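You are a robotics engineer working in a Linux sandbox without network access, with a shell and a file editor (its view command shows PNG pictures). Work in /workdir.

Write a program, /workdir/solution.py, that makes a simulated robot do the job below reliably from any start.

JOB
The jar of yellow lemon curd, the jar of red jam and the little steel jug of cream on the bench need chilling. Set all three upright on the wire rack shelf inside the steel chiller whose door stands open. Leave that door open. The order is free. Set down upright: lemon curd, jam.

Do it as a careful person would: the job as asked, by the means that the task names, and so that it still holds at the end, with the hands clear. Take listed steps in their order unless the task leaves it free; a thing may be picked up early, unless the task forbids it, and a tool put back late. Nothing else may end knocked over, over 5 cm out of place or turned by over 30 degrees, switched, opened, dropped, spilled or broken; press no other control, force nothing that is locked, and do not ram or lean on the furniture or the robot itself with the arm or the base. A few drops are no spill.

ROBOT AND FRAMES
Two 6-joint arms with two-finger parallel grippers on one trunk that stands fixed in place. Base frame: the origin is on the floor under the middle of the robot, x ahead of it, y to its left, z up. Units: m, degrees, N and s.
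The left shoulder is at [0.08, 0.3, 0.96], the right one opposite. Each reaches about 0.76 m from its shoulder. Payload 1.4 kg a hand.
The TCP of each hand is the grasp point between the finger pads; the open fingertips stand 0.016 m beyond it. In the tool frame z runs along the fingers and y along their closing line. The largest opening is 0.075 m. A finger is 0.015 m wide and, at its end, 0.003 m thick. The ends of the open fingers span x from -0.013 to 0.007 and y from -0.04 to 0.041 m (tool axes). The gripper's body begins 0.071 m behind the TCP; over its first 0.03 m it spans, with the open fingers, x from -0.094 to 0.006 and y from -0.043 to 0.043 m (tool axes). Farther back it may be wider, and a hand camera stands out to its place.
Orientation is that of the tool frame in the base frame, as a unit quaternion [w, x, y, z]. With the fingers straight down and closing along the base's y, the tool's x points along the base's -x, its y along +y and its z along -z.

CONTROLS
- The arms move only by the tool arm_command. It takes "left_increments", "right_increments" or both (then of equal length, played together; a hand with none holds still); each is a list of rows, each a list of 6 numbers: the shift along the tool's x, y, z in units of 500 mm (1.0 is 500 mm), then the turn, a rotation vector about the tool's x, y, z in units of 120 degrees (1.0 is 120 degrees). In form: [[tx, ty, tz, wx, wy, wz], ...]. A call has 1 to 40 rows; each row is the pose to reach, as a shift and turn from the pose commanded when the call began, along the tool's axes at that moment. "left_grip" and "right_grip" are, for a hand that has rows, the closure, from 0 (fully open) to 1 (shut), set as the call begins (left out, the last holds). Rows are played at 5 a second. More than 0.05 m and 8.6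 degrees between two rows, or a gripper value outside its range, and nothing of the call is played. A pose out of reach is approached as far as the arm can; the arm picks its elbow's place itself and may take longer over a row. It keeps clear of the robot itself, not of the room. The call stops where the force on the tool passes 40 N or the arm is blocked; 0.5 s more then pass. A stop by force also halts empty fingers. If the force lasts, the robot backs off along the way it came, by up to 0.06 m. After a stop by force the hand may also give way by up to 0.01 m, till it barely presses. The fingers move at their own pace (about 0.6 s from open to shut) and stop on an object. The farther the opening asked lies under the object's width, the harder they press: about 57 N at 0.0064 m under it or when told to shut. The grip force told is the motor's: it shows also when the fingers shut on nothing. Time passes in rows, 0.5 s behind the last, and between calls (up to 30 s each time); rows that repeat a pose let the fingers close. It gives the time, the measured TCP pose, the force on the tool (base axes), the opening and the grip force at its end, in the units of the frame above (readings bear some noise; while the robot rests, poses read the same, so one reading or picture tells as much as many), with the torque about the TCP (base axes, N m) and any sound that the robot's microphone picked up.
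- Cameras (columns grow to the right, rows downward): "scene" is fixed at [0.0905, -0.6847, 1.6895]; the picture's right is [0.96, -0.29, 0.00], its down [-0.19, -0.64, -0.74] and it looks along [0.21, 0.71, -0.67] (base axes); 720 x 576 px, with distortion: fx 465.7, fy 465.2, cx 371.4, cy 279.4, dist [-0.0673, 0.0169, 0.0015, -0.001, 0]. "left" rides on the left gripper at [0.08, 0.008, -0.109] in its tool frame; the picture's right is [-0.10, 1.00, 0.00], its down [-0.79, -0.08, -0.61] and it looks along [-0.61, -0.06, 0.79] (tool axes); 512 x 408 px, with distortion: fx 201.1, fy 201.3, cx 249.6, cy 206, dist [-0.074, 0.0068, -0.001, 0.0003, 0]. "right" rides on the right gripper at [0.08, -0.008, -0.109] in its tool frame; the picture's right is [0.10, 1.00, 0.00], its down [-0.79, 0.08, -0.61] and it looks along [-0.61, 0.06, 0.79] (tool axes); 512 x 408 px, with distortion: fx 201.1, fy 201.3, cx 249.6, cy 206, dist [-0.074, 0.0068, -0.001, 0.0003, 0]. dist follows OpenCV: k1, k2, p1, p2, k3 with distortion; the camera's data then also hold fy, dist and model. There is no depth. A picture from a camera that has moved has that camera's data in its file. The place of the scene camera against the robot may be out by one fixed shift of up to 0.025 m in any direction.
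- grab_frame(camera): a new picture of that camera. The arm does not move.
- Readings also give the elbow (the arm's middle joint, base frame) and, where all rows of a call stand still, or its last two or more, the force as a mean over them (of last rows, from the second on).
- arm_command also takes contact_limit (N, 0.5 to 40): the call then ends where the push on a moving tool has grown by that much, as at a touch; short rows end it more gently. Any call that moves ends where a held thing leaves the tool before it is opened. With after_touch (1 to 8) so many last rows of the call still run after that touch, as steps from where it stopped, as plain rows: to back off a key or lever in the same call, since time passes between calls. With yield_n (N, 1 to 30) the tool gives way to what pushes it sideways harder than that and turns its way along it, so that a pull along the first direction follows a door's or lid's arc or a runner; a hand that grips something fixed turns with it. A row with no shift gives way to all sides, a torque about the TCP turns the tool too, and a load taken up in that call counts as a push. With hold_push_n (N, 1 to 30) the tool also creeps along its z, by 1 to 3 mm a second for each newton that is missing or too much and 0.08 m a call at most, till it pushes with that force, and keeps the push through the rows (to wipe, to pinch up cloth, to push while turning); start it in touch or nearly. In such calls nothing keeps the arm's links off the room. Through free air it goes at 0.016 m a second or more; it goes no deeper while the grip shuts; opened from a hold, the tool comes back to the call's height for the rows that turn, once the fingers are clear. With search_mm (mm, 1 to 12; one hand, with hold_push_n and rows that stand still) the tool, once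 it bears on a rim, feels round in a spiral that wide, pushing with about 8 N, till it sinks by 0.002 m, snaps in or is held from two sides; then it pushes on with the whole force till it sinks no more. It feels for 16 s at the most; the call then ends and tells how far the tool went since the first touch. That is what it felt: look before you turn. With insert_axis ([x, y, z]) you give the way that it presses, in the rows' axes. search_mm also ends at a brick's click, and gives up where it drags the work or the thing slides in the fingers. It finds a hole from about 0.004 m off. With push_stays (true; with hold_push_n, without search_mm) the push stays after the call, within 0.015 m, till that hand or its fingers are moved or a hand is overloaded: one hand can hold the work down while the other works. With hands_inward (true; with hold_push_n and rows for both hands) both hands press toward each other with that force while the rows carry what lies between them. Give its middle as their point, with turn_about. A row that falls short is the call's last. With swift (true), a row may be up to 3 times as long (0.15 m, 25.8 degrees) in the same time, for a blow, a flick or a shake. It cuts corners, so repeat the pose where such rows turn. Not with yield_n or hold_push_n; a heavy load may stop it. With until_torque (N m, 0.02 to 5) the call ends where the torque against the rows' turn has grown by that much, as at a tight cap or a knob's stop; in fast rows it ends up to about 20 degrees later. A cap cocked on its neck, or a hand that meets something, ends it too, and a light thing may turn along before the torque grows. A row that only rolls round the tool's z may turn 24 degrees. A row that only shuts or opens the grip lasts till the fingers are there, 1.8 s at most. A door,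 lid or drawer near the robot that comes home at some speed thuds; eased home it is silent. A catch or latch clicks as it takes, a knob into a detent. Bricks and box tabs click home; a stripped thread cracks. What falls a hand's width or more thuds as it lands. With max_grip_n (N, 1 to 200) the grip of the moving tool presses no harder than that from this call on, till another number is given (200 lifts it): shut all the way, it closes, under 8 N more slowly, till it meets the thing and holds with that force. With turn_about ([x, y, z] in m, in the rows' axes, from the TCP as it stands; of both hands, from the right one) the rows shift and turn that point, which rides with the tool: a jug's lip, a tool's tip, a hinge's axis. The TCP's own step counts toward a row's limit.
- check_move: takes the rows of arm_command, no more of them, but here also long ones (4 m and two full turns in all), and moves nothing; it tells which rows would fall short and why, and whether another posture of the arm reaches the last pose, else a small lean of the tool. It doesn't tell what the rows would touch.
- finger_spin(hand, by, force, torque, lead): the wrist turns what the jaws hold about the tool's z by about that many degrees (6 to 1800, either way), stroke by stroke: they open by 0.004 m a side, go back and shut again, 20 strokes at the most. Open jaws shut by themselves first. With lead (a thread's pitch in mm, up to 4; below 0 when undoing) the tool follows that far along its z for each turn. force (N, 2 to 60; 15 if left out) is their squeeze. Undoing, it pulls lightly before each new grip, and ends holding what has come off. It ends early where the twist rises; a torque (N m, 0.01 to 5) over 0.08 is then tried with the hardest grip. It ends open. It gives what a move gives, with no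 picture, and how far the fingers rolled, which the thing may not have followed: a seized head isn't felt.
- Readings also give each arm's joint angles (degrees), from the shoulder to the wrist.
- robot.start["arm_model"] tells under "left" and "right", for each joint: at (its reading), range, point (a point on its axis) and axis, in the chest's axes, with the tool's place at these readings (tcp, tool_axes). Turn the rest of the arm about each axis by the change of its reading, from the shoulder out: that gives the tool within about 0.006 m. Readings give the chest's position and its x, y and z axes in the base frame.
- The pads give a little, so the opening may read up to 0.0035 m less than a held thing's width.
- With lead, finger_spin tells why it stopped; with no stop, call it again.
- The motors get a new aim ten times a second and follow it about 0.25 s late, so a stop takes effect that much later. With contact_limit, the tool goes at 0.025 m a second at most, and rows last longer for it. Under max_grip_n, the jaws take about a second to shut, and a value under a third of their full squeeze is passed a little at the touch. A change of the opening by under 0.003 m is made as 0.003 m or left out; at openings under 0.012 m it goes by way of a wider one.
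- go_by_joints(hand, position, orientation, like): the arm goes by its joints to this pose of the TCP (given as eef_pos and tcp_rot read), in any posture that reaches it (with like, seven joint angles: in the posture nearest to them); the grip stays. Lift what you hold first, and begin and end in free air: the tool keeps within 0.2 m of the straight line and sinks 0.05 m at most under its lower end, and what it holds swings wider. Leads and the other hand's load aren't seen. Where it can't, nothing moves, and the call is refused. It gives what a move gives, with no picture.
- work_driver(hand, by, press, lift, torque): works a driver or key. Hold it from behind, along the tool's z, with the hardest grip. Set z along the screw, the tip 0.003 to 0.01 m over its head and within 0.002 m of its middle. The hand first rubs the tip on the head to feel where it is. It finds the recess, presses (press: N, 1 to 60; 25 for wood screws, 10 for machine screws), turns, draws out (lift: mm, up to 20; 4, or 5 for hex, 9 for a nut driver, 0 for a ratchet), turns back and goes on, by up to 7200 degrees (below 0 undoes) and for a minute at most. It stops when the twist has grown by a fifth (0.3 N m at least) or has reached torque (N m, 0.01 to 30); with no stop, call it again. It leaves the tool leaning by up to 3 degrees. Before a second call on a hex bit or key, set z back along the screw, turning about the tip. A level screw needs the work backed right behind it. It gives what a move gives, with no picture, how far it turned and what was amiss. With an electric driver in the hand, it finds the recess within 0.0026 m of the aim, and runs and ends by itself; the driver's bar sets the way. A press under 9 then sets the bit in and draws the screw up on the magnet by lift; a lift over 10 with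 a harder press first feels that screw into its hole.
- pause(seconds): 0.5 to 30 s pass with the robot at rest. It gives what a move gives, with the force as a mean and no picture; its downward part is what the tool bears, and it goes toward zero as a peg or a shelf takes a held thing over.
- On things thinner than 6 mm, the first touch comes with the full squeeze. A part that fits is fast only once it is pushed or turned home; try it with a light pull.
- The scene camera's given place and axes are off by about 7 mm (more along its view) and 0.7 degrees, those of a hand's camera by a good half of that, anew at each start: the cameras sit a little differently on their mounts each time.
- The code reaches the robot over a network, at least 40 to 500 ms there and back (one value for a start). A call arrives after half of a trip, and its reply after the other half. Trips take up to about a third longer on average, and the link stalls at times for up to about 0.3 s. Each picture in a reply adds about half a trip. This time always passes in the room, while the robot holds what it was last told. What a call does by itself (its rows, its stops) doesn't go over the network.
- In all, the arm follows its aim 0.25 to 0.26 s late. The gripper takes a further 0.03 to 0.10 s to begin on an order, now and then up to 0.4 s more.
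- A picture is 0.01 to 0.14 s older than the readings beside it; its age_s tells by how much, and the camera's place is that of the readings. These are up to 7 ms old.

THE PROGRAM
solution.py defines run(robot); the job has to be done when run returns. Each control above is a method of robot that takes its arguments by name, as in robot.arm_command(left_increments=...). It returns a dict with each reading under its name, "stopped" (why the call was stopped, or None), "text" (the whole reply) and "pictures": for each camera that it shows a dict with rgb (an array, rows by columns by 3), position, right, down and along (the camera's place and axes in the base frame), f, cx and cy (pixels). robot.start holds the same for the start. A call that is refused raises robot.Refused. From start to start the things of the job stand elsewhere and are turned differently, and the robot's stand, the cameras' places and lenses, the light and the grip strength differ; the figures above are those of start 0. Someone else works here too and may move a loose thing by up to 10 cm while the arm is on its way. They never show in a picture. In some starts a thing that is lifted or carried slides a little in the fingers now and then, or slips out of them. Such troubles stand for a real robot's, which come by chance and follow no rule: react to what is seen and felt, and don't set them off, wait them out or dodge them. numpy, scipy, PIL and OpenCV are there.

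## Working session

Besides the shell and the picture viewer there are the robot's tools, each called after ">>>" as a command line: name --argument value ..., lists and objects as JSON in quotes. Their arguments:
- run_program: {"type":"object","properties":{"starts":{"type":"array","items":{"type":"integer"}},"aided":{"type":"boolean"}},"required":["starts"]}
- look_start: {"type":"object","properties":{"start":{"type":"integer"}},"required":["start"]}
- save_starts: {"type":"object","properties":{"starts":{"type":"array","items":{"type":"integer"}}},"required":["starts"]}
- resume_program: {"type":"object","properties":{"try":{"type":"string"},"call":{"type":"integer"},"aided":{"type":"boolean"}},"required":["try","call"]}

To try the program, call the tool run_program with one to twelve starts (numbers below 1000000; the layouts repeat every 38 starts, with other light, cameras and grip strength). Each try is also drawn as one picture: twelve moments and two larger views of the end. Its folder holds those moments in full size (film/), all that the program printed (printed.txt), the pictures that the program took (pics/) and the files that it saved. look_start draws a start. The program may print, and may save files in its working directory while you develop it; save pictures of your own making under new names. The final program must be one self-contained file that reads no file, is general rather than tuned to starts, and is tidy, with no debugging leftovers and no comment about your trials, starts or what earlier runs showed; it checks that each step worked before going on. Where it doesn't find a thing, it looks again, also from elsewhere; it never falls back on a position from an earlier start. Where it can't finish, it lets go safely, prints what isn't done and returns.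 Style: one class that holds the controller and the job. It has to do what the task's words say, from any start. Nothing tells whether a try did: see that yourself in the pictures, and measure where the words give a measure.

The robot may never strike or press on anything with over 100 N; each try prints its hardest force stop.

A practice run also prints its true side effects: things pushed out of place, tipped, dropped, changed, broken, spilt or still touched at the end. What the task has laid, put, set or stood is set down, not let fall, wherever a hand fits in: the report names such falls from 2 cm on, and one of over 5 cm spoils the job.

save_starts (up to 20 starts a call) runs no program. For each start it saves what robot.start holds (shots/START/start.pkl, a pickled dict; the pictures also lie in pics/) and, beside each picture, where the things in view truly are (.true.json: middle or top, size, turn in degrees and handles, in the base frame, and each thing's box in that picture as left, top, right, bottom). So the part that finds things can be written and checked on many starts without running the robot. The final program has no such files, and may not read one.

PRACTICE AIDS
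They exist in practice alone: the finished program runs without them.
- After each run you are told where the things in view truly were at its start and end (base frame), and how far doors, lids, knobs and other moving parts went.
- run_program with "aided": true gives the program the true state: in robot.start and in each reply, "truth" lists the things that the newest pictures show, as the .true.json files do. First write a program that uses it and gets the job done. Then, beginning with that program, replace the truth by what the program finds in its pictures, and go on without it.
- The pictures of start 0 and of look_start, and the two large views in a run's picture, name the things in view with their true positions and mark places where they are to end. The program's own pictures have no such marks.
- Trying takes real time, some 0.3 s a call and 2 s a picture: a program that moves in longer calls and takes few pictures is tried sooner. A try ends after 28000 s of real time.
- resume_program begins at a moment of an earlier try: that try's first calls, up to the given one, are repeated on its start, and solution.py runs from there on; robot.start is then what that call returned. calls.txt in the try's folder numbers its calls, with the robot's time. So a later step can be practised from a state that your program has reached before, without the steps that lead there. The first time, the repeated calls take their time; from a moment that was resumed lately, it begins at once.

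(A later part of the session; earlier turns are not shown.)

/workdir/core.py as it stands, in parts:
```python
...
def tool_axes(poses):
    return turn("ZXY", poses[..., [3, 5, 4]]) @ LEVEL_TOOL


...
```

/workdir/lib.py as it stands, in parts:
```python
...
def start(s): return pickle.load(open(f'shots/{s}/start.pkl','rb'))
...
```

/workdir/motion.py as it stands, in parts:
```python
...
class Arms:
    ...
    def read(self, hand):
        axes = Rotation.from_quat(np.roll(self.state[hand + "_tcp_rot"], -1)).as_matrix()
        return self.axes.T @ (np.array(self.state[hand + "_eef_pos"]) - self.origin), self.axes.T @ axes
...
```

>>> run_program --starts '[0,1,2,3]' --aided true

```text
start 0: the program ran to its end; ended at 249 s after 194 calls; force stops 0; side effects: none; picture: runs/010_start0/film.png
truly, at the start (base frame, m): little milk jug middle [0.375, 0.078, 0.93], turned -4.0 degrees; lemon curd jar middle [0.346, 0.182, 0.957], turned -105.0 degrees; strawberry jam jar middle [0.392, -0.065, 0.957], turned 8.0 degrees; blast chiller door middle [0.146, 0.419, 1.105], turned to 90.0 degrees (shut 0.0, open 100.0); right dough roll middle [0.35, -0.321, 0.92], turned 90.0 degrees; dough prover door middle [0.448, -0.401, 1.106], turned to 0.0 degrees (shut 0.0, open 100.0); small dough roll tray middle [0.35, -0.271, 0.906], turned -90.0 degrees; left dough roll middle [0.35, -0.221, 0.92], turned 90.0 degrees; prover water dish middle [0.54, -0.49, 0.968], turned 90.0 degrees; water jug middle [0.386, -0.747, 0.965], turned -130.0 degrees; spare lids drawer middle [0.474, 0.18, 0.711], slid to 0.0 (shut 0.0, open 0.42); dough prover switch middle [0.455, -0.56, 1.346], turned to 0.0 degrees (shut 0.0, open 24.0); blast chiller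 switch middle [0.425, 0.02, 1.346], turned to 0.0 degrees (shut 0.0, open 24.0)
truly, at the end (base frame, m): little milk jug middle [0.511, 0.06, 1.09], turned -41.0 degrees; lemon curd jar middle [0.509, 0.316, 1.117], turned -61.0 degrees; strawberry jam jar middle [0.511, 0.192, 1.117], turned -9.0 degrees; blast chiller door middle [0.146, 0.42, 1.105], turned to 90.3 degrees (shut 0.0, open 100.0); left dough roll middle [0.35, -0.221, 0.92], turned 90.0 degrees; right dough roll middle [0.35, -0.321, 0.92], turned 90.0 degrees; small dough roll tray middle [0.35, -0.271, 0.906], turned -90.0 degrees; dough prover door middle [0.448, -0.401, 1.106], turned to 0.0 degrees (shut 0.0, open 100.0); blast chiller switch middle [0.425, 0.02, 1.346], turned to 0.0 degrees (shut 0.0, open 24.0); prover water dish middle [0.54, -0.49, 0.968], turned 90.0 degrees; mint leaves drawer middle [0.078, 0.389, 1.462], slid to 0.0 (shut 0.0, open 0.115); spare lids drawer middle [0.474, 0.18, 0.711], slid to 0.0 (shut 0.0, open 0.42)
truly, parts that move: blast chiller door turns from 0 (shut) to 100 (open) degrees: 90 at the start, 90 to 90.3 on the way, 90.3 at the end; dough prover door turns from 0 (shut) to 100 (open) degrees: 0 at the start, 0 to 0 on the way, 0 at the end; spare lids drawer slides from 0 (shut) to 420 (open) mm: 0 at the start, 0 to 0 on the way, 0 at the end; dough prover switch turns from 0 (shut) to 24 (open) degrees: 0 at the start, 0 to 0 on the way, 0 at the end; blast chiller switch turns from 0 (shut) to 24 (open) degrees: 0 at the start, 0 to 0 on the way, 0 at the end; mint leaves drawer slides from 0 (shut) to 115 (open) mm: 0 at the start, 0 to 0 on the way, 0 at the end; silver pearls drawer slides from 0 (shut) to 115 (open) mm: 0 at the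 start, 0 to 0 on the way, 0 at the end
 look survey right True [-2.  9. -5.]
PLAN t=19 lemon curd left risk 0.03 grip [ -0.084  -0.008   1.006 -36.      6.   ] -> [0.072 0.125 1.167 0.    2.   ]
  held [ 1.  2. -3.] tilt 3 w 0.0632
PLAN t=81 jam left risk 0.13 grip [-0.038 -0.255  1.006  0.     6.   ] -> [  0.072   0.      1.167 -18.      2.   ]
  held [  3.  -0. -10.] tilt 3 w 0.0632
  differs jam [ 9.  2. -1.] tilt 0
PLAN t=177 jug right risk 0.07 grip [-0.069 -0.114  0.938 36.    11.   ] -> [ 0.067 -0.125  1.098  0.    14.   ]
 look pick right True [ 8. -4. -7.]
  held [ 6. -1.  1.] tilt 2 w 0.0486
END {'lemon curd': np.True_, 'jam': np.True_, 'jug': np.True_}

start 1: the program crashed; ended at 149 s after 116 calls; force stops 0; side effects: preserve is still touched; picture: runs/010_start1/film.png
truly, at the start (base frame, m): little milk jug middle [0.508, -0.013, 0.93], turned 41.0 degrees; lemon curd jar middle [0.51, 0.17, 0.957], turned 59.0 degrees; strawberry jam jar middle [0.544, -0.117, 0.957], turned 165.0 degrees; small dough roll tray middle [0.5, -0.293, 0.906], turned -90.0 degrees; right dough roll middle [0.5, -0.343, 0.92], turned 90.0 degrees; left dough roll middle [0.5, -0.243, 0.92], turned 90.0 degrees; spare lids drawer middle [0.624, 0.33, 0.711], slid to 0.0 (shut 0.0, open 0.42); blast chiller door middle [0.296, 0.569, 1.105], turned to 90.0 degrees (shut 0.0, open 100.0); dough prover door middle [0.598, -0.251, 1.106], turned to 0.0 degrees (shut 0.0, open 100.0); water jug middle [0.536, -0.597, 0.965], turned -130.0 degrees; prover water dish middle [0.69, -0.34, 0.968], turned 90.0 degrees; bulk cupboard left door middle [0.478, -0.208, 0.501], turned to 0.0 degrees (shut 0.0, open 100.0)
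truly, at the end (base frame, m): little milk jug middle [0.508, -0.013, 0.93], turned 41.0 degrees; blast chiller shelf top [0.75, 0.34, 1.06], turned 90.0 degrees; lemon curd jar middle [0.669, 0.456, 1.117], turned 63.0 degrees; strawberry jam jar middle [0.481, 0.129, 1.065], turned 149.0 degrees; blast chiller switch middle [0.575, 0.17, 1.346], turned to 0.0 degrees (shut 0.0, open 24.0); left dough roll middle [0.5, -0.243, 0.92], turned 90.0 degrees; small dough roll tray middle [0.5, -0.293, 0.906], turned -90.0 degrees; right dough roll middle [0.5, -0.343, 0.92], turned 90.0 degrees; dough prover door middle [0.598, -0.251, 1.106], turned to 0.0 degrees (shut 0.0, open 100.0)
truly, parts that move: spare lids drawer slides from 0 (shut) to 420 (open) mm: 0 at the start, 0 to 0 on the way, 0 at the end; blast chiller door turns from 0 (shut) to 100 (open) degrees: 90 at the start, 90 to 90 on the way, 90 at the end; dough prover door turns from 0 (shut) to 100 (open) degrees: 0 at the start, 0 to 0 on the way, 0 at the end; bulk cupboard left door turns from 0 (shut) to 100 (open) degrees: 0 at the start, 0 to 0 on the way, 0 at the end; blast chiller switch turns from 0 (shut) to 24 (open) degrees: 0 at the start, 0 to 0 on the way, 0 at the end; mint leaves drawer slides from 0 (shut) to 115 (open) mm: 0 at the start, 0 to 0 on the way, 0 at the end; dough prover switch turns from 0 (shut) to 24 (open) degrees: 0 at the start, 0 to 0 on the way, 0 at the end
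END {'lemon curd': np.True_, 'jam': False, 'jug': False}
Traceback (most recent call last):
  File "solution.py", line 877, in run
    job.work()
    ~~~~~~~~^^
  File "solution.py", line 802, in work
    self.put(move.hand, thing, move.target)
    ~~~~~~~~^^^^^^^^^^^^^^^^^^^^^^^^^^^^^^^
  File "solution.py", line 758, in put
    self.travel(hand, front)
    ~~~~~~~~~~~^^^^^^^^^^^^^
  File "solution.py", line 600, in travel
    self.follow(hand, self.route(hand, goal), 0.015 if self.held else 0.025, 4)
    ~~~~~~~~~~~^^^^^^^^^^^^^^^^^^^^^^^^^^^^^^^^^^^^^^^^^^^^^^^^^^^^^^^^^^^^^^^^
  File "solution.py", line 583, in follow
    self.send(hand, part + (self.pose(hand) - last) * fading, self.lead(hand))
    ~~~~~~~~~^^^^^^^^^^^^^^^^^^^^^^^^^^^^^^^^^^^^^^^^^^^^^^^^^^^^^^^^^^^^^^^^^
  File "solution.py", line 854, in send
    super().send(hand, poses, lead, **options)
    ~~~~~~~~~~~~^^^^^^^^^^^^^^^^^^^^^^^^^^^^^^
  File "solution.py", line 575, in send
    raise RuntimeError(f"the {hand} arm was stopped: {self.state['stopped']}")
RuntimeError: the left arm was stopped: stopped in row 4 (left hand): the arm was blocked; the commanded pose is now the measured one

During handling of the above exception, another exception occurred:

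Traceback (most recent call last):
  File "solution.py", line 880, in run
    for c in ('left', 'right'): job.look(c)
                                ~~~~~~~~^^^
  File "solution.py", line 842, in look
    view = super().look(hand, *a, **k); self.record(hand, view)
                                        ~~~~~~~~~~~^^^^^^^^^^^^
  File "solution.py", line 835, in record
    self.log.append(dict(camera=camera, picture=p, position=view.position, axes=view.axes, fitted=view.fitted, free=np.packbits(view.free), stage=self.stage(),
                                                                                                                                                  ~~~~~~~~~~^^
  File "solution.py", line 839, in stage
    return [f.name for f in traceback.extract_stack() if f.name in ('survey', 'pick', 'put', 'work', 'recover', 'shift', 'check')][-1]
           ~~~~~~~~~~~~~~~~~~~~~~~~~~~~~~~~~~~~~~~~~~~~~~~~~~~~~~~~~~~~~~~~~~~~~~~~~~~~~~~~~~~~~~~~~~~~~~~~~~~~~~~~~~~~~~~~~~~~~~~^^^^
IndexError: list index out of range

start 2: the program crashed; ended at 61 s after 46 calls; force stops 0; side effects: preserve is still touched; picture: runs/010_start2/film.png
truly, at the start (base frame, m): little milk jug middle [0.449, -0.078, 0.93], turned -12.0 degrees; blast chiller shelf top [0.7, 0.19, 1.06], turned 90.0 degrees; lemon curd jar middle [0.474, 0.06, 0.957], turned -39.0 degrees; strawberry jam jar middle [0.467, -0.179, 0.957], turned 87.0 degrees; left dough roll middle [0.45, -0.295, 0.92], turned 90.0 degrees; small dough roll tray middle [0.45, -0.345, 0.906], turned -90.0 degrees; right dough roll middle [0.45, -0.395, 0.92], turned 90.0 degrees; blast chiller door middle [0.246, 0.419, 1.105], turned to 90.0 degrees (shut 0.0, open 100.0); spare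 lids drawer middle [0.574, 0.18, 0.711], slid to 0.0 (shut 0.0, open 0.42); dough prover door middle [0.548, -0.401, 1.106], turned to 0.0 degrees (shut 0.0, open 100.0); prover water dish middle [0.64, -0.49, 0.968], turned 90.0 degrees; bulk cupboard left door middle [0.428, -0.358, 0.501], turned to 0.0 degrees (shut 0.0, open 100.0)
truly, at the end (base frame, m): little milk jug middle [0.449, -0.078, 0.93], turned -12.0 degrees; blast chiller shelf top [0.7, 0.19, 1.06], turned 90.0 degrees; lemon curd jar middle [0.48, 0.138, 0.957], turned -38.0 degrees; strawberry jam jar middle [0.465, -0.176, 0.959], turned 86.0 degrees; left dough roll middle [0.45, -0.295, 0.92], turned 90.0 degrees; small dough roll tray middle [0.45, -0.345, 0.906], turned -90.0 degrees; right dough roll middle [0.45, -0.395, 0.92], turned 90.0 degrees; dough prover door middle [0.548, -0.401, 1.106], turned to 0.0 degrees (shut 0.0, open 100.0); prover water dish middle [0.64, -0.49, 0.968], turned 90.0 degrees; blast chiller switch middle [0.525, 0.02, 1.346], turned to 0.0 degrees (shut 0.0, open 24.0)
truly, parts that move: blast chiller door turns from 0 (shut) to 100 (open) degrees: 90 at the start, 90 to 90 on the way, 90 at the end; spare lids drawer slides from 0 (shut) to 420 (open) mm: 0 at the start, 0 to 0 on the way, 0 at the end; dough prover door turns from 0 (shut) to 100 (open) degrees: 0 at the start, 0 to 0 on the way, 0 at the end; bulk cupboard left door turns from 0 (shut) to 100 (open) degrees: 0 at the start, 0 to 0 on the way, 0 at the end; mint leaves drawer slides from 0 (shut) to 115 (open) mm: 0 at the start, 0 to 0 on the way, 0 at the end; blast chiller switch turns from 0 (shut) to 24 (open) degrees: 0 at the start, 0 to 0 on the way, 0 at the end
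mmanded pose is now the measured one
END {'lemon curd': False, 'jam': False, 'jug': False}
Traceback (most recent call last):
  File "solution.py", line 877, in run
    job.work()
    ~~~~~~~~^^
  File "solution.py", line 801, in work
    if self.pick(move.hand, thing, move.grip):
       ~~~~~~~~~^^^^^^^^^^^^^^^^^^^^^^^^^^^^^
  File "solution.py", line 747, in pick
    self.settle(hand, grip + 0.012 * RISE, 0.005, 9)
    ~~~~~~~~~~~^^^^^^^^^^^^^^^^^^^^^^^^^^^^^^^^^^^^^
  File "solution.py", line 593, in settle
    self.follow(hand, [goal], 0.01)
    ~~~~~~~~~~~^^^^^^^^^^^^^^^^^^^^
  File "solution.py", line 583, in follow
    self.send(hand, part + (self.pose(hand) - last) * fading, self.lead(hand))
    ~~~~~~~~~^^^^^^^^^^^^^^^^^^^^^^^^^^^^^^^^^^^^^^^^^^^^^^^^^^^^^^^^^^^^^^^^^
  File "solution.py", line 854, in send
    super().send(hand, poses, lead, **options)
    ~~~~~~~~~~~~^^^^^^^^^^^^^^^^^^^^^^^^^^^^^^
  File "solution.py", line 575, in send
    raise RuntimeError(f"the {hand} arm was stopped: {self.state['stopped']}")
RuntimeError: the left arm was stopped: stopped in row 1 (left hand): the arm was blocked; the commanded pose is now the measured one

During handling of the above exception, another exception occurred:

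Traceback (most recent call last):
  File "solution.py", line 880, in run
    for c in ('left', 'right'): job.look(c)
                                ~~~~~~~~^^^
  File "solution.py", line 842, in look
    view = super().look(hand, *a, **k); self.record(hand, view)
                                        ~~~~~~~~~~~^^^^^^^^^^^^
  File "solution.py", line 835, in record
    self.log.append(dict(camera=camera, picture=p, position=view.position, axes=view.axes, fitted=view.fitted, free=np.packbits(view.free), stage=self.stage(),
                                                                                                                                                  ~~~~~~~~~~^^
  File "solution.py", line 839, in stage
    return [f.name for f in traceback.extract_stack() if f.name in ('survey', 'pick', 'put', 'work', 'recover', 'shift', 'check')][-1]
           ~~~~~~~~~~~~~~~~~~~~~~~~~~~~~~~~~~~~~~~~~~~~~~~~~~~~~~~~~~~~~~~~~~~~~~~~~~~~~~~~~~~~~~~~~~~~~~~~~~~~~~~~~~~~~~~~~~~~~~~^^^^
IndexError: list index out of range

start 3: the program ran to its end; ended at 216 s after 193 calls; force stops 0; side effects: none; picture: runs/010_start3/film.png
truly, at the start (base frame, m): little milk jug middle [0.483, 0.0, 0.93], turned -17.0 degrees; lemon curd jar middle [0.502, 0.183, 0.957], turned -21.0 degrees; strawberry jam jar middle [0.543, -0.113, 0.957], turned 164.0 degrees; small dough roll tray middle [0.5, -0.275, 0.906], turned -90.0 degrees; right dough roll middle [0.5, -0.325, 0.92], turned 90.0 degrees; left dough roll middle [0.5, -0.225, 0.92], turned 90.0 degrees; spare lids drawer middle [0.624, 0.33, 0.711], slid to 0.0 (shut 0.0, open 0.42); dough prover door middle [0.598, -0.251, 1.106], turned to 0.0 degrees (shut 0.0, open 100.0); prover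 water dish middle [0.69, -0.34, 0.968], turned 90.0 degrees; water jug middle [0.536, -0.597, 0.965], turned -130.0 degrees; blast chiller door middle [0.296, 0.569, 1.105], turned to 90.0 degrees (shut 0.0, open 100.0); bulk cupboard left door middle [0.478, -0.208, 0.501], turned to 0.0 degrees (shut 0.0, open 100.0)
truly, at the end (base frame, m): little milk jug middle [0.663, 0.338, 1.09], turned -21.0 degrees; lemon curd jar middle [0.65, 0.467, 1.117], turned -20.0 degrees; strawberry jam jar middle [0.665, 0.214, 1.117], turned 163.0 degrees; blast chiller door middle [0.296, 0.569, 1.105], turned to 90.0 degrees (shut 0.0, open 100.0); left dough roll middle [0.5, -0.225, 0.92], turned 90.0 degrees; right dough roll middle [0.5, -0.325, 0.92], turned 90.0 degrees; small dough roll tray middle [0.5, -0.275, 0.906], turned -90.0 degrees; dough prover door middle [0.598, -0.251, 1.106], turned to 0.0 degrees (shut 0.0, open 100.0); blast chiller switch middle [0.575, 0.17, 1.346], turned to 0.0 degrees (shut 0.0, open 24.0)
truly, parts that move: spare lids drawer slides from 0 (shut) to 420 (open) mm: 0 at the start, 0 to 0 on the way, 0 at the end; dough prover door turns from 0 (shut) to 100 (open) degrees: 0 at the start, 0 to 0 on the way, 0 at the end; blast chiller door turns from 0 (shut) to 100 (open) degrees: 90 at the start, 90 to 90 on the way, 90 at the end; bulk cupboard left door turns from 0 (shut) to 100 (open) degrees: 0 at the start, 0 to 0 on the way, 0 at the end; blast chiller switch turns from 0 (shut) to 24 (open) degrees: 0 at the start, 0 to 0 on the way, 0 at the end; mint leaves drawer slides from 0 (shut) to 115 (open) mm: 0 at the start, 0 to 0 on the way, 0 at the end; dough prover switch turns from 0 (shut) to 24 (open) degrees: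 0 at the start, 0 to 0 on the way, 0 at the end
 look survey left True [-2. 10. -3.]
 look survey right True [-5.  8.  1.]
PLAN t=18 lemon curd left risk 0.01 grip [-0.078 -0.157  1.006  0.     2.   ] -> [0.072 0.125 1.167 0.    2.   ]
  held [-3. -3. -1.] tilt 2 w 0.0629
PLAN t=79 jam left risk 0.02 grip [-0.037 -0.453  1.006  0.     6.   ] -> [ 0.072 -0.125  1.167  0.     2.   ]
  differs jam [-7. 29.  0.] tilt 0
PLAN t=93 jam left risk 0.01 grip [-0.044 -0.424  1.006  0.     6.   ] -> [ 0.072 -0.125  1.167  0.     2.   ]
  held [ 3. -4. -0.] tilt 5 w 0.0634
  differs jam [13. -1. -1.] tilt 0
PLAN t=154 jug left risk 0.00 grip [-0.111 -0.337  0.938  0.    11.   ] -> [ 0.067  0.     1.098  0.    14.   ]
  held [ 4. -2.  1.] tilt 6 w 0.0458
END {'lemon curd': np.True_, 'jam': np.True_, 'jug': np.True_}
```

```bash
cd /workdir && sed -i "s/return \[f.name for f in traceback/return (['end'] + [f.name for f in traceback/; s/'shift', 'check')\]\[-1\]/'shift', 'check')])[-1]/" dev/tail.py && cat > dev/calls.py <<'E'
import sys,pickle,numpy as np
np.set_printoptions(suppress=True,linewidth=200)
log,calls=pickle.load(open(f'/workdir/runs/{sys.argv[1]}/log.pkl','rb'))
a,b=float(sys.argv[2]),float(sys.argv[3])
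for t,h,st,goal,pose,lead,w,F,held in calls:
    if a<=t<=b: e=pose-goal; print(f"{t:.1f} {h[0]} {st} goal {goal[:3].round(3)} {goal[3:5].round()} err {(e[:3]*1e3).round()} {e[3:].round(1)} lead {(lead*1e3).round()} w {w} F {np.round(F)}")
E
grep -v "^ *File\|^ *~\|^    " runs/010_start1/printed.txt | cut -c1-400 | head -20;  python dev/calls.py 010_start1 128 150; grep -v "^ *File\|^ *~\|^    " runs/010_start2/printed.txt | cut -c1-400 | head -8; python dev/calls.py 010_start2 52 62
```

```text
 look survey left True [ 22.  -3. -11.]
 look survey right True [15. -5. -7.]
PLAN t=18 lemon curd left risk 0.01 grip [-0.07  -0.17   1.006  0.     2.   ] -> [ 0.072 -0.125  1.167  0.     2.   ]
 look pick left True [ 7. -1. -4.]
  differs lemon curd [ 11. -83.   0.] tilt 0
PLAN t=27 lemon curd left risk 0.01 grip [-0.059 -0.253  1.006  0.     6.   ] -> [0.072 0.125 1.167 0.    2.   ]
 look put left False [0. 0. 0.]
  held [ 12.  -8. -11.] tilt 5 w 0.063
 look work left True [ 9. -4.  1.]
  differs lemon curd [17. -9. -1.] tilt 0
PLAN t=100 jam left risk 0.02 grip [-0.036 -0.457  1.006  0.     6.   ] -> [ 0.072 -0.125  1.167  0.     2.   ]
 look pick left True [-8. -1. -2.]
  TEXT 148.9 stopped in row 4 (left hand): the arm was blocked; the commanded pose is now the measured one [ -0.096  -0.21    1.118 -15.123  13.26    0.289] ['stopped in row 4 (left hand): the arm was blocked; the commanded pose is now the measured one']
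FAILED the left arm was stopped: stopped in row 4 (left hand): the arm was blocked; the commanded pose is now the measured one 148.9 e: [0.1, 2.1, -0.5]
right_wrist_torque: [-0.01, -0.02, -0.09]
right_gripper_width: 0.075
right_grip_force: 0.1
right_joint angles: [-9.5, -48.4, 0.0, 119.4, 63.8, 60.6, -26.2]
right_elbow: [-0.1149, -0.2709, 1.135]
left joints allow a turn about the tool's z of: [120.0, -100.0]
128.3 l pick goal [-0.036 -0.457  1.018] [0. 6.] err [ 0. -1. -9.] [-0.3  0.7  0.7] lead [-16.   1.   0.] w 0.0635 F [ 5. -7. -2.]
129.6 l pick goal [-0.036 -0.457  1.018] [0. 6.] err [-0.  1. -9.] [-0.1  1.   1.2] lead [-25.   1.  -2.] w 0.0635 F [ 6. -7. -1.]
130.5 l pick goal [-0.036 -0.457  1.018] [0. 6.] err [-1.  0. -9.] [-0.2  1.   1.3] lead [-34.  -0.  -2.] w 0.0635 F [ 1. -1. -6.]
131.5 l pick goal [-0.036 -0.457  1.018] [0. 6.] err [-1.  1. -8.] [-0.2  0.9  1.4] lead [-43.  -1.  -3.] w 0.0635 F [ 6. -7. -4.]
132.4 l pick goal [-0.036 -0.457  1.018] [0. 6.] err [-1.  2. -8.] [-0.1  0.8  1.2] lead [-50.  -1.  -3.] w 0.0635 F [ 1. -2. -6.]
133.4 l pick goal [-0.036 -0.457  1.018] [0. 6.] err [-2.  1. -7.] [-0.2  0.7  1.2] lead [-58.  -3.  -3.] w 0.0635 F [-0.  1. -7.]
134.3 l pick goal [-0.036 -0.457  1.018] [0. 6.] err [-1.  2. -3.] [0.2 0.2 0.3] lead [-65.  -4.  -2.] w 0.0635 F [-0.  2. -8.]
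135.5 l pick goal [-0.041 -0.456  1.026] [0. 6.] err [ 3.  0. -3.] [0.  0.1 0.1] lead [-67.  -6.  -2.] w 0.0635 F [ 1.  0. -9.]
136.7 l pick goal [-0.046 -0.457  1.036] [0. 6.] err [2. 0. 4.] [ 0.1 -0.4 -0.5] lead [-70.  -6.  -5.] w 0.0635 F [ 3. -4. -8.]
137.6 l pick goal [-0.046 -0.457  1.036] [0. 6.] err [ 0. -1.  4.] [ 0.  -0.4 -0.4] lead [-66.  -6.  -6.] w 0.0635 F [ 5. -5. -6.]
138.5 l pick goal [-0.046 -0.457  1.036] [0. 6.] err [-0. -0.  1.] [0.1 0.1 0.2] lead [-63.  -6.  -6.] w 0.0635 F [ 2. -2. -6.]
140.7 l put goal [-0.067 -0.463  1.083] [1. 5.] err [ 2. -3. -2.] [-0.1 -0.4  0.3] lead [-62.  -5.  -6.] w 0.0635 F [ -3.   7. -10.]
142.2 l put goal [-0.08  -0.437  1.113] [-1.  5.] err [-1. -0.  9.] [ 0.5  0.1 -0.2] lead [-64.  -2.  -8.] w 0.0635 F [ 6. -8. -1.]
143.8 l put goal [-0.085 -0.379  1.128] [-6.  4.] err [-2.  1. -3.] [ 0.2  1.9 -0.6] lead [-55.  -1.  -6.] w 0.0635 F [ 7. -8. -2.]
145.3 l put goal [-0.09  -0.322  1.143] [-11.   4.] err [ 0.  1. -2.] [ 0.1  1.7 -2. ] lead [-58.  -3.  -6.] w 0.0635 F [ 5. -5. -3.]
146.9 l put goal [-0.095 -0.264  1.157] [-16.   4.] err [-1. -0.  1.] [-0.1  0.8 -2.5] lead [-59.  -6.  -8.] w 0.0635 F [ 4. -4. -3.]
148.9 l put goal [-0.089 -0.208  1.169] [-14.   3.] err [ -7.  -2. -51.] [-1.  10.2  0.2] lead [-58.  -8.  -8.] w 0.0635 F [-1. -0. -3.]
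 look survey left True [  2.  -4. -10.]
 look survey right True [-1.  0. 10.]
PLAN t=19 lemon curd left risk 0.01 grip [-0.056 -0.13   1.006  0.     6.   ] -> [0.072 0.125 1.167 0.    2.   ]
 look pick left True [ 8.  4. -1.]
  differs lemon curd [ 5. 72.  0.] tilt 0
PLAN t=36 jam left risk 0.04 grip [ -0.063  -0.369   1.006 -12.      2.   ] -> [  0.072   0.      1.167 -12.      2.   ]
  TEXT 61.0 stopped in row 1 (left hand): the arm was blocked; the commanded pose is now the measured one [ -0.066  -0.368   1.006 -12.419   3.539   1.829] ['stopped in row 1 (left hand): the arm was blocked; the commanded pose is now the measured one']
FAILED the left arm was stopped: stopped in row 1 (left hand): the arm was blocked; the commanded pose is now the measured one 61.0 
53.4 l pick goal [-0.063 -0.369  1.018] [-12.   2.] err [  1.  -1. -12.] [-0.1  0.6  0.5] lead [ 4. -0.  2.] w 0.0631 F [-1.  1. -3.]
54.6 l pick goal [-0.063 -0.369  1.018] [-12.   2.] err [  0.  -1. -11.] [-0.1  1.   1. ] lead [-8. -1.  1.] w 0.0631 F [-1.  1. -5.]
55.6 l pick goal [-0.063 -0.369  1.018] [-12.   2.] err [  1.  -0. -11.] [-0.2  1.3  1.3] lead [-19.  -1.  -0.] w 0.0631 F [-1.  2. -4.]
56.8 l pick goal [-0.063 -0.369  1.018] [-12.   2.] err [ -1.   0. -10.] [-0.2  1.2  1.4] lead [-30.  -1.  -2.] w 0.0631 F [ 4. -6. -4.]
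57.7 l pick goal [-0.063 -0.369  1.018] [-12.   2.] err [-1.  1. -9.] [-0.1  1.3  1.5] lead [-40.  -1.  -2.] w 0.0631 F [ 3. -5. -6.]
58.6 l pick goal [-0.063 -0.369  1.018] [-12.   2.] err [-1.  2. -9.] [-0.1  1.1  1.6] lead [-49.  -2.  -2.] w 0.0631 F [ 3. -6. -6.]
59.5 l pick goal [-0.063 -0.369  1.018] [-12.   2.] err [-1.  2. -7.] [0.1 0.8 1.3] lead [-58.  -2.  -2.] w 0.0631 F [ 4. -8. -6.]
61.0 l pick goal [-0.063 -0.369  1.018] [-12.   2.] err [ -3.   1. -12.] [-0.4  1.5  1.8] lead [-65.  -4.  -2.] w 0.0631 F [0. 1. 0.]
```

```bash
cd /workdir && tail -4 runs/010_start2/calls.txt; cat > solution.py <<'E'
import numpy as np
def run(robot):
    h='left'; last=[robot.start]
    def go(tag,rows):
        s=robot.arm_command(left_increments=rows); p=last[0]; last[0]=s
        print(tag,'dt',round(s['time_s']-p['time_s'],1),'d',((np.array(s['left_eef_pos'])-p['left_eef_pos'])*1e3).round(),s['left_joint angles'],s['left_contact_force'],s['stopped'] and s['stopped'][:50])
        return s['stopped']
    print(robot.start['text'][:420])
    if go('still',[[0]*6]*10): return
    for i in range(8):
        if go('up2 1row',[[-.002/.5,0,0,0,0,0]]): return
    if go('still',[[0]*6]*10): return
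    for i in range(4):
        if go('up7 1row',[[-.007/.5,0,0,0,0,0]]): return
    for i in range(3):
        if go('down7 2row',[[.0035/.5,0,0,0,0,0],[.007/.5,0,0,0,0,0]]): return
    for i in range(3):
        if go('up7 2row',[[-.0035/.5,0,0,0,0,0],[-.007/.5,0,0,0,0,0]]): return
    for i in range(3):
        if go('up20 10row',[[-.002*k/.5,0,0,0,0,0] for k in range(1,11)]): return
    for i in range(3):
        if go('left20 10row',[[0,.002*k/.5,0,0,0,0] for k in range(1,11)]): return
    for i in range(2):
        if go('left80 4row',[[0,.02*k/.5,0,0,0,0] for k in range(1,5)]): return
E
```

```text
43 58.6 s arm_command
44 59.5 s arm_command
45 61.0 s arm_command
46 61.2 s grab_frame
```

>>> resume_program --try "010_start2" --call 44

```text
start 2: the program ran to its end; ended at 102 s after 28 calls; force stops 0; side effects: preserve is still touched; picture: runs/011_start2/film.png
truly, at the start (base frame, m): little milk jug middle [0.449, -0.078, 0.93], turned -12.0 degrees; blast chiller shelf top [0.7, 0.19, 1.06], turned 90.0 degrees; lemon curd jar middle [0.474, 0.06, 0.957], turned -39.0 degrees; strawberry jam jar middle [0.467, -0.179, 0.957], turned 87.0 degrees; left dough roll middle [0.45, -0.295, 0.92], turned 90.0 degrees; small dough roll tray middle [0.45, -0.345, 0.906], turned -90.0 degrees; right dough roll middle [0.45, -0.395, 0.92], turned 90.0 degrees; blast chiller door middle [0.246, 0.419, 1.105], turned to 90.0 degrees (shut 0.0, open 100.0); spare lids drawer middle [0.574, 0.18, 0.711], slid to 0.0 (shut 0.0, open 0.42); dough prover door middle [0.548, -0.401, 1.106], turned to 0.0 degrees (shut 0.0, open 100.0); prover water dish middle [0.64, -0.49, 0.968], turned 90.0 degrees; bulk cupboard left door middle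 [0.428, -0.358, 0.501], turned to 0.0 degrees (shut 0.0, open 100.0)
truly, at the end (base frame, m): little milk jug middle [0.449, -0.078, 0.93], turned -12.0 degrees; blast chiller shelf top [0.7, 0.19, 1.06], turned 90.0 degrees; lemon curd jar middle [0.48, 0.138, 0.957], turned -38.0 degrees; strawberry jam jar middle [0.505, 0.053, 1.023], turned 88.0 degrees; blast chiller switch middle [0.525, 0.02, 1.346], turned to 0.0 degrees (shut 0.0, open 24.0); left dough roll middle [0.45, -0.295, 0.92], turned 90.0 degrees; small dough roll tray middle [0.45, -0.345, 0.906], turned -90.0 degrees; right dough roll middle [0.45, -0.395, 0.92], turned 90.0 degrees; dough prover door middle [0.548, -0.401, 1.106], turned to 0.0 degrees (shut 0.0, open 100.0); spare lids drawer middle [0.574, 0.18, 0.711], slid to 0.0 (shut 0.0, open 0.42)
truly, parts that move: blast chiller door turns from 0 (shut) to 100 (open) degrees: 90 at the start, 90 to 90 on the way, 90 at the end; spare lids drawer slides from 0 (shut) to 420 (open) mm: 0 at the start, 0 to 0 on the way, 0 at the end; dough prover door turns from 0 (shut) to 100 (open) degrees: 0 at the start, 0 to 0 on the way, 0 at the end; bulk cupboard left door turns from 0 (shut) to 100 (open) degrees: 0 at the start, 0 to 0 on the way, 0 at the end; mint leaves drawer slides from 0 (shut) to 115 (open) mm: 0 at the start, 0 to 0 on the way, 0 at the end; blast chiller switch turns from 0 (shut) to 24 (open) degrees: 0 at the start, 0 to 0 on the way, 0 at the end
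, 138.5, 6.7] [2.6, -3.6, -7.6] None
up2 1row dt 0.9 d [-1. -0.  2.] [61.2, 39.2, 0.0, 82.8, -29.3, 138.5, 6.7] [2.4, -2.5, -7.5] None
up2 1row dt 1.0 d [1. 1. 0.] [61.2, 39.1, 0.0, 82.8, -29.1, 138.5, 6.7] [-0.6, 1.3, -8.0] None
up2 1row dt 0.9 d [-1.  0.  2.] [61.2, 38.8, 0.0, 82.8, -28.8, 138.5, 6.7] [1.0, -3.1, -7.5] None
up2 1row dt 0.9 d [-0.  0.  1.] [61.2, 38.6, 0.0, 82.8, -28.5, 138.5, 6.7] [1.5, -2.5, -8.2] None
up2 1row dt 1.0 d [-1.  1.  4.] [61.2, 38.1, 0.0, 82.7, -28.1, 138.5, 6.7] [0.7, -2.1, -7.2] None
up2 1row dt 0.9 d [-0.  0.  2.] [61.2, 37.9, 0.0, 82.7, -27.8, 138.5, 6.7] [1.7, -2.3, -7.7] None
still dt 2.7 d [0. 0. 0.] [61.2, 37.8, 0.0, 82.7, -27.8, 138.5, 6.7] [1.0, -2.0, -6.7] None
up7 1row dt 0.9 d [0. 1. 2.] [61.2, 37.5, 0.0, 82.2, -26.4, 138.5, 6.7] [0.4, 0.6, -8.4] None
up7 1row dt 0.9 d [0. 1. 8.] [61.1, 36.8, 0.0, 81.6, -25.4, 138.4, 6.7] [1.0, 0.9, -8.8] None
up7 1row dt 0.9 d [0. 2. 7.] [61.0, 36.1, 0.0, 80.9, -24.0, 138.4, 6.7] [1.5, -0.2, -9.3] None
up7 1row dt 0.9 d [-0.  1.  6.] [61.0, 35.7, 0.0, 80.3, -22.9, 138.4, 6.7] [0.1, 0.3, -8.2] None
down7 2row dt 1.2 d [-0.  0. -0.] [61.0, 35.7, 0.0, 80.4, -23.0, 138.4, 6.7] [1.0, -2.2, -6.0] None
down7 2row dt 1.1 d [ 0. -1.  3.] [61.0, 35.7, 0.0, 80.5, -24.0, 138.4, 6.7] [1.9, -4.0, -3.5] None
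down7 2row dt 1.1 d [ 0. -0.  0.] [61.0, 35.8, 0.0, 80.8, -25.1, 138.4, 6.7] [0.7, -0.7, -2.7] None
up7 2row dt 1.3 d [1. 0. 0.] [61.0, 35.8, 0.0, 80.8, -25.0, 138.4, 6.7] [-2.6, 4.6, -6.2] None
up7 2row dt 1.2 d [-1.  1. -2.] [61.0, 35.7, 0.0, 80.7, -24.1, 138.4, 6.7] [2.2, -3.6, -6.2] None
up7 2row dt 1.1 d [ 0.  1. -3.] [60.9, 35.7, 0.0, 80.6, -22.9, 138.4, 6.7] [-0.6, 1.0, -8.9] None
up20 10row dt 2.8 d [-0.  2. 22.] [60.9, 34.3, 0.0, 78.1, -19.2, 138.3, 6.7] [1.0, -1.2, -8.0] None
up20 10row dt 2.7 d [-1.  4. 20.] [60.7, 33.0, 0.0, 75.6, -15.4, 138.3, 6.7] [-2.7, 3.1, -9.6] None
up20 10row dt 2.7 d [ 1.  4. 20.] [60.4, 32.0, 0.0, 72.5, -11.4, 138.0, 6.7] [0.4, -0.4, -8.8] None
left20 10row dt 2.7 d [ 4. 19.  1.] [58.8, 28.6, 0.0, 77.1, -12.2, 136.5, 6.8] [4.5, -7.5, -3.9] None
left20 10row dt 2.8 d [ 3. 20. -4.] [57.2, 25.1, 0.0, 83.0, -14.3, 134.8, 7.0] [3.2, -7.0, -3.8] None
left20 10row dt 2.7 d [ 4. 21. -4.] [55.3, 21.8, 0.0, 88.3, -16.1, 132.9, 7.3] [3.4, -6.5, -4.1] None
left80 4row dt 1.5 d [ 18.  79. -16.] [46.5, 11.5, 0.0, 104.4, -20.9, 124.5, 8.5] [7.2, -8.2, -3.2] None
left80 4row dt 1.5 d [ 17.  78. -16.] [35.5, 4.1, 0.0, 115.7, -24.0, 113.6, 9.7] [4.2, -3.4, -3.8] None
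```

```bash
cd /workdir && head -c 900 runs/011_start2/printed.txt; cat > solution.py <<'E'
import numpy as np
def run(robot):
    h='left'; last=[robot.start]
    def go(tag,rows):
        s=robot.arm_command(left_increments=[[r[0]/500,r[1]/500,r[2]/500,r[3]/120,r[4]/120,r[5]/120] for r in rows]); p=last[0]; last[0]=s
        print(tag,'dt',round(s['time_s']-p['time_s'],1),'d',((np.array(s['left_eef_pos'])-p['left_eef_pos'])*1e3).round(),s['left_joint angles'],s['left_contact_force'],s['stopped'] and s['stopped'][:50])
        return s['stopped']
    for i in range(3):
        if go('up7',[[-7,-1,0,0,0,0]]): return
    for i in range(4):
        if go('roll',[[0,0,0,0,0,-1.3]]): return
    for i in range(4):
        if go('pitch',[[0,0,0,0,-.8,0]]): return
    for i in range(4):
        if go('all',[[-7,-1,0,0,-.8,-1.3]]): return
E
```

```text
time_s: 59.5
left_eef_pos: [0.4616, -0.1784, 1.029]
left_tcp_rot: [0.687, 0.051, 0.718, -0.102]
left_contact_force: [3.7, -7.4, -7.1]
left_wrist_torque: [0.05, 0.08, -0.03]
left_gripper_width: 0.0631
left_grip_force: 58.1
left_joint angles: [61.2, 39.6, 0.0, 82.9, -29.4, 138.5, 6.7]
left_elbow: [0.151, 0.135, 1.1628]
right_eef_pos: [0.2391, -0.2809, 1.0837]
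right_tcp_rot: [0.435, -0.169, 0.88, 0.083]
right_contact_fo
still dt 2.7 d [-0. -0.  0.] [61.2, 39.6, 0.0, 82.9, -29.4, 138.5, 6.7] [1.9, -3.7, -6.7] None
up2 1row dt 0.9 d [-0. -0.  0.] [61.2, 39.5, 0.0, 82.8, -29.3, 138.5, 6.7] [1.7, -2.6, -6.4] None
up2 1row dt 0.9 d [0. 1. 1.] [61.2, 39.4, 0.0, 82.8, -29.3, 138.5, 6.7] [2.6, -3.6, -7.6] None
up2 1row dt 0.9 d [-1. -0.  2.] [61.2, 39.2, 0.0, 82.8, -29.3, 138.5, 6.7] [2.4, -2.5, -7.5] None
up2 1row dt 1.0 d [1. 1. 0.] [61.2, 39.1, 0.0, 82.8, -29.1, 138.5, 6.7] [-0.6, 1.3, -8.0] Non
```

>>> resume_program --try "010_start2" --call 44

```text
start 2: the program ran to its end; ended at 73 s after 15 calls; force stops 0; side effects: preserve is still touched; picture: runs/012_start2/film.png
truly, at the start (base frame, m): little milk jug middle [0.449, -0.078, 0.93], turned -12.0 degrees; blast chiller shelf top [0.7, 0.19, 1.06], turned 90.0 degrees; lemon curd jar middle [0.474, 0.06, 0.957], turned -39.0 degrees; strawberry jam jar middle [0.467, -0.179, 0.957], turned 87.0 degrees; left dough roll middle [0.45, -0.295, 0.92], turned 90.0 degrees; small dough roll tray middle [0.45, -0.345, 0.906], turned -90.0 degrees; right dough roll middle [0.45, -0.395, 0.92], turned 90.0 degrees; blast chiller door middle [0.246, 0.419, 1.105], turned to 90.0 degrees (shut 0.0, open 100.0); spare lids drawer middle [0.574, 0.18, 0.711], slid to 0.0 (shut 0.0, open 0.42); dough prover door middle [0.548, -0.401, 1.106], turned to 0.0 degrees (shut 0.0, open 100.0); prover water dish middle [0.64, -0.49, 0.968], turned 90.0 degrees; bulk cupboard left door middle [0.428, -0.358, 0.501], turned to 0.0 degrees (shut 0.0, open 100.0)
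truly, at the end (base frame, m): little milk jug middle [0.449, -0.078, 0.93], turned -12.0 degrees; blast chiller shelf top [0.7, 0.19, 1.06], turned 90.0 degrees; lemon curd jar middle [0.48, 0.138, 0.957], turned -38.0 degrees; strawberry jam jar middle [0.469, -0.183, 1.008], turned 88.0 degrees; left dough roll middle [0.45, -0.295, 0.92], turned 90.0 degrees; small dough roll tray middle [0.45, -0.345, 0.906], turned -90.0 degrees; dough prover door middle [0.548, -0.401, 1.106], turned to 0.0 degrees (shut 0.0, open 100.0); right dough roll middle [0.45, -0.395, 0.92], turned 90.0 degrees; blast chiller switch middle [0.525, 0.02, 1.346], turned to 0.0 degrees (shut 0.0, open 24.0); prover water dish middle [0.64, -0.49, 0.968], turned 90.0 degrees
truly, parts that move: blast chiller door turns from 0 (shut) to 100 (open) degrees: 90 at the start, 90 to 90 on the way, 90 at the end; spare lids drawer slides from 0 (shut) to 420 (open) mm: 0 at the start, 0 to 0 on the way, 0 at the end; dough prover door turns from 0 (shut) to 100 (open) degrees: 0 at the start, 0 to 0 on the way, 0 at the end; bulk cupboard left door turns from 0 (shut) to 100 (open) degrees: 0 at the start, 0 to 0 on the way, 0 at the end; blast chiller switch turns from 0 (shut) to 24 (open) degrees: 0 at the start, 0 to 0 on the way, 0 at the end
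up7 dt 0.9 d [-1.  1.  3.] [61.2, 39.2, 0.0, 82.8, -29.0, 138.5, 6.7] [-1.5, 3.9, -8.4] None
up7 dt 0.9 d [-0.  1.  5.] [61.2, 38.6, 0.0, 82.4, -28.0, 138.5, 6.7] [-0.7, 0.2, -9.0] None
up7 dt 0.9 d [-1. -0.  7.] [61.2, 38.1, 0.0, 81.5, -26.6, 138.5, 6.7] [-0.3, 1.1, -8.8] None
roll dt 0.9 d [ 0. -0.  0.] [61.2, 38.0, 0.0, 81.5, -26.1, 138.5, 7.9] [0.7, 0.7, -8.7] None
roll dt 0.9 d [1. 0. 1.] [61.0, 37.9, 0.0, 81.5, -26.1, 138.4, 9.1] [-1.4, 2.0, -8.0] None
roll dt 0.9 d [-1. -1.  2.] [61.1, 37.7, 0.0, 81.5, -26.1, 138.5, 10.2] [-1.1, 2.3, -6.1] None
roll dt 1.0 d [-0. -1.  2.] [61.1, 37.5, 0.0, 81.5, -26.1, 138.4, 11.7] [3.3, -6.2, -6.1] None
pitch dt 0.9 d [-1.  0. -1.] [61.2, 37.5, 0.0, 82.0, -27.0, 138.5, 11.4] [5.2, -10.3, -2.8] None
pitch dt 0.9 d [1. 1. 5.] [61.2, 37.5, 0.0, 82.4, -29.4, 139.0, 10.1] [4.6, -7.5, -4.5] None
pitch dt 0.9 d [1. 1. 2.] [61.2, 37.5, 0.0, 83.0, -31.6, 139.1, 9.2] [2.8, -5.6, -4.1] None
pitch dt 1.0 d [0. 1. 2.] [61.3, 37.5, 0.0, 83.1, -32.5, 139.4, 8.5] [0.9, -0.5, -4.7] None
all dt 0.9 d [1. 1. 4.] [61.2, 37.4, 0.0, 83.4, -34.1, 139.6, 8.3] [4.9, -8.4, -4.1] None
all dt 0.9 d [-0. -1.  3.] [61.2, 37.4, 0.0, 83.4, -34.9, 139.7, 8.5] [3.3, -3.8, -5.1] None
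all dt 0.9 d [-1. -0.  3.] [61.3, 37.3, 0.0, 83.6, -35.8, 139.8, 8.7] [3.8, -5.8, -6.9] None
all dt 0.9 d [-0.  2.  9.] [61.2, 36.6, 0.0, 83.9, -36.8, 139.9, 9.0] [4.6, -7.4, -5.9] None
```

```bash
cd /workdir && cat > dev/rebuild.py <<'E'
import sys,pickle; sys.path.insert(0,'/workdir')
from core import *
np.set_printoptions(suppress=True,linewidth=200,precision=2)
for run in ('010_start2','010_start1'):
    log,calls=pickle.load(open(f'runs/{run}/log.pkl','rb')); L=np.eye(3); aim=None; out=[]
    for t,h,st,goal,pose,lead,w,F,held in calls:
        if h!='left': continue
        tw=([np.eye(3)]+[l['bias'][h][1] for l in log if l['time']<t])[-1]
        if aim is not None: L=read.T@aim
        new=tool_axes(goal)@tw.T@L; row=None if aim is None else Rotation.from_matrix(aim.T@new).as_rotvec(degrees=True)
        aim=new; read=tool_axes(pose)@tw.T
        out.append((t,np.linalg.norm(lead)*1e3,Rotation.from_matrix(L).as_rotvec(degrees=True),np.degrees(Rotation.from_matrix(L).magnitude()),row))
    for o in out[-14 if run[-1]=='1' else -4:]: print(*o)
E
python dev/rebuild.py;  cat > solution.py <<'E'
import numpy as np
def run(robot):
    h='left'; last=[robot.start]
    def go(tag,rows):
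        s=robot.arm_command(left_increments=[[r[0]/500,r[1]/500,r[2]/500,r[3]/120,r[4]/120,r[5]/120] for r in rows]); p=last[0]; last[0]=s
        print(tag,'dt',round(s['time_s']-p['time_s'],1),'d',((np.array(s['left_eef_pos'])-p['left_eef_pos'])*1e3).round(),s['left_joint angles'],s['left_contact_force'],s['stopped'] and s['stopped'][:50])
        return s['stopped']
    for i in range(12):
        if go('all',[[-7,-1.5,-1,0,-.8,-1.3]]): return
E
```

```text
57.7 39.78867031609397 [-0.16 -3.85 -3.74] 5.37270701203392 [-0.08 -1.21 -1.36]
58.6 48.99589147054376 [-0.13 -5.14 -5.18] 7.302157608991101 [ 0.02 -1.29 -1.44]
59.5 58.21143806307415 [-0.04 -6.27 -6.73] 9.19611297417134 [ 0.07 -1.12 -1.55]
61.0 64.92472987777762 [ 0.1  -7.04 -8.06] 10.709048933889735 [ 0.11 -0.77 -1.35]
131.5 42.79128497537869 [ 0.32  3.22 -8.78] 9.357057867577009 [ 0.34 -1.01 -1.31]
132.4 50.43286524627424 [  0.46   2.26 -10.19] 10.452236995285922 [ 0.25 -0.94 -1.41]
133.4 58.09457964285587 [  0.63   1.48 -11.36] 11.475444430730347 [ 0.27 -0.76 -1.16]
134.3 65.11701170762399 [  0.72   0.76 -12.61] 12.654134662595952 [ 0.17 -0.71 -1.24]
135.5 67.6898720308987 [  0.99   0.59 -12.88] 12.931902752438901 [ 0.15 -0.07 -0.13]
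136.7 70.497566409474 [  1.04   0.49 -12.94] 12.989467442424516 [ 0.21 -0.17 -0.19]
137.6 66.93716959328252 [  1.     0.93 -12.42] 12.492781898224033 [-0.09  0.44  0.52]
138.5 63.40866093295415 [  0.88   1.35 -11.98] 12.090703069024334 [-0.17  0.41  0.43]
140.7 62.835786073061534 [  1.05   1.24 -12.17] 12.278458670541132 [-0.67 -1.22 -0.12]
142.2 64.78864305164683 [  0.9    1.61 -12.51] 12.64275063893188 [ 1.95  0.45 -0.18]
143.8 55.737994188400776 [  1.43   1.6  -12.29] 12.479758976039346 [5.45 1.48 0.61]
145.3 58.54005090239384 [  2.05  -0.18 -11.67] 11.848304071925051 [ 5.74 -0.29  0.93]
146.9 60.09384643152764 [ 2.44 -1.74 -9.65] 10.102975587955077 [ 5.54 -0.18  2.14]
148.9 58.606986039281615 [ 2.4  -2.56 -7.17] 7.984481781029686 [-1.85 -1.85  2.5 ]
```

>>> resume_program --try "010_start2" --call 44

```text
start 2: the program ran to its end; ended at 62 s after 2 calls; force stops 0; side effects: preserve is still touched; picture: runs/013_start2/film.png
truly, at the start (base frame, m): little milk jug middle [0.449, -0.078, 0.93], turned -12.0 degrees; blast chiller shelf top [0.7, 0.19, 1.06], turned 90.0 degrees; lemon curd jar middle [0.474, 0.06, 0.957], turned -39.0 degrees; strawberry jam jar middle [0.467, -0.179, 0.957], turned 87.0 degrees; left dough roll middle [0.45, -0.295, 0.92], turned 90.0 degrees; small dough roll tray middle [0.45, -0.345, 0.906], turned -90.0 degrees; right dough roll middle [0.45, -0.395, 0.92], turned 90.0 degrees; blast chiller door middle [0.246, 0.419, 1.105], turned to 90.0 degrees (shut 0.0, open 100.0); spare lids drawer middle [0.574, 0.18, 0.711], slid to 0.0 (shut 0.0, open 0.42); dough prover door middle [0.548, -0.401, 1.106], turned to 0.0 degrees (shut 0.0, open 100.0); prover water dish middle [0.64, -0.49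, 0.968], turned 90.0 degrees; bulk cupboard left door middle [0.428, -0.358, 0.501], turned to 0.0 degrees (shut 0.0, open 100.0)
truly, at the end (base frame, m): little milk jug middle [0.449, -0.078, 0.93], turned -12.0 degrees; blast chiller shelf top [0.7, 0.19, 1.06], turned 90.0 degrees; lemon curd jar middle [0.48, 0.138, 0.957], turned -38.0 degrees; strawberry jam jar middle [0.463, -0.172, 0.959], turned 86.0 degrees; left dough roll middle [0.45, -0.295, 0.92], turned 90.0 degrees; small dough roll tray middle [0.45, -0.345, 0.906], turned -90.0 degrees; right dough roll middle [0.45, -0.395, 0.92], turned 90.0 degrees; dough prover door middle [0.548, -0.401, 1.106], turned to 0.0 degrees (shut 0.0, open 100.0); prover water dish middle [0.64, -0.49, 0.968], turned 90.0 degrees; blast chiller switch middle [0.525, 0.02, 1.346], turned to 0.0 degrees (shut 0.0, open 24.0)
truly, parts that move: blast chiller door turns from 0 (shut) to 100 (open) degrees: 90 at the start, 90 to 90 on the way, 90 at the end; spare lids drawer slides from 0 (shut) to 420 (open) mm: 0 at the start, 0 to 0 on the way, 0 at the end; dough prover door turns from 0 (shut) to 100 (open) degrees: 0 at the start, 0 to 0 on the way, 0 at the end; bulk cupboard left door turns from 0 (shut) to 100 (open) degrees: 0 at the start, 0 to 0 on the way, 0 at the end; blast chiller switch turns from 0 (shut) to 24 (open) degrees: 0 at the start, 0 to 0 on the way, 0 at the end
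all dt 0.9 d [-1.  0.  7.] [61.2, 39.0, 0.0, 82.9, -29.7, 138.5, 6.8] [4.5, -7.2, -6.2] None
all dt 1.4 d [ -2.   3. -12.] [61.3, 39.0, 0.0, 83.7, -28.1, 138.6, 7.2] [-1.3, 0.5, -1.7] stopped in row 1 (left hand): the arm was blocked;
```

```bash
cd /workdir && cat > solution.py <<'E'
import numpy as np
def run(robot):
    h='left'; last=[robot.start]; out=[]
    def go(rows):
        s=robot.arm_command(left_increments=[[r[0]/500,r[1]/500,r[2]/500,r[3]/120,r[4]/120,r[5]/120] for r in rows]); p=last[0]; last[0]=s
        print(round((s['left_eef_pos'][2]-p['left_eef_pos'][2])*1e3),s['stopped'] and s['stopped'][:50] or '',end=' ')
        return s['stopped']
    for i in range(5):
        if go([[-7,-1.5,-1,0,-.8,-1.3]]*2): return
    for n in (2,1):
        print('\nrows',n)
        for i in range(5):
            for r in ([8,0,0,0,0,0],[8,0,0,0,0,0],[-8,0,0,0,0,0],[-8,0,0,0,0,0],[0,0,9,0,0,0],[0,0,-9,0,0,0]):
                if go([r]*n): return
E
```

```text
(no output)
```

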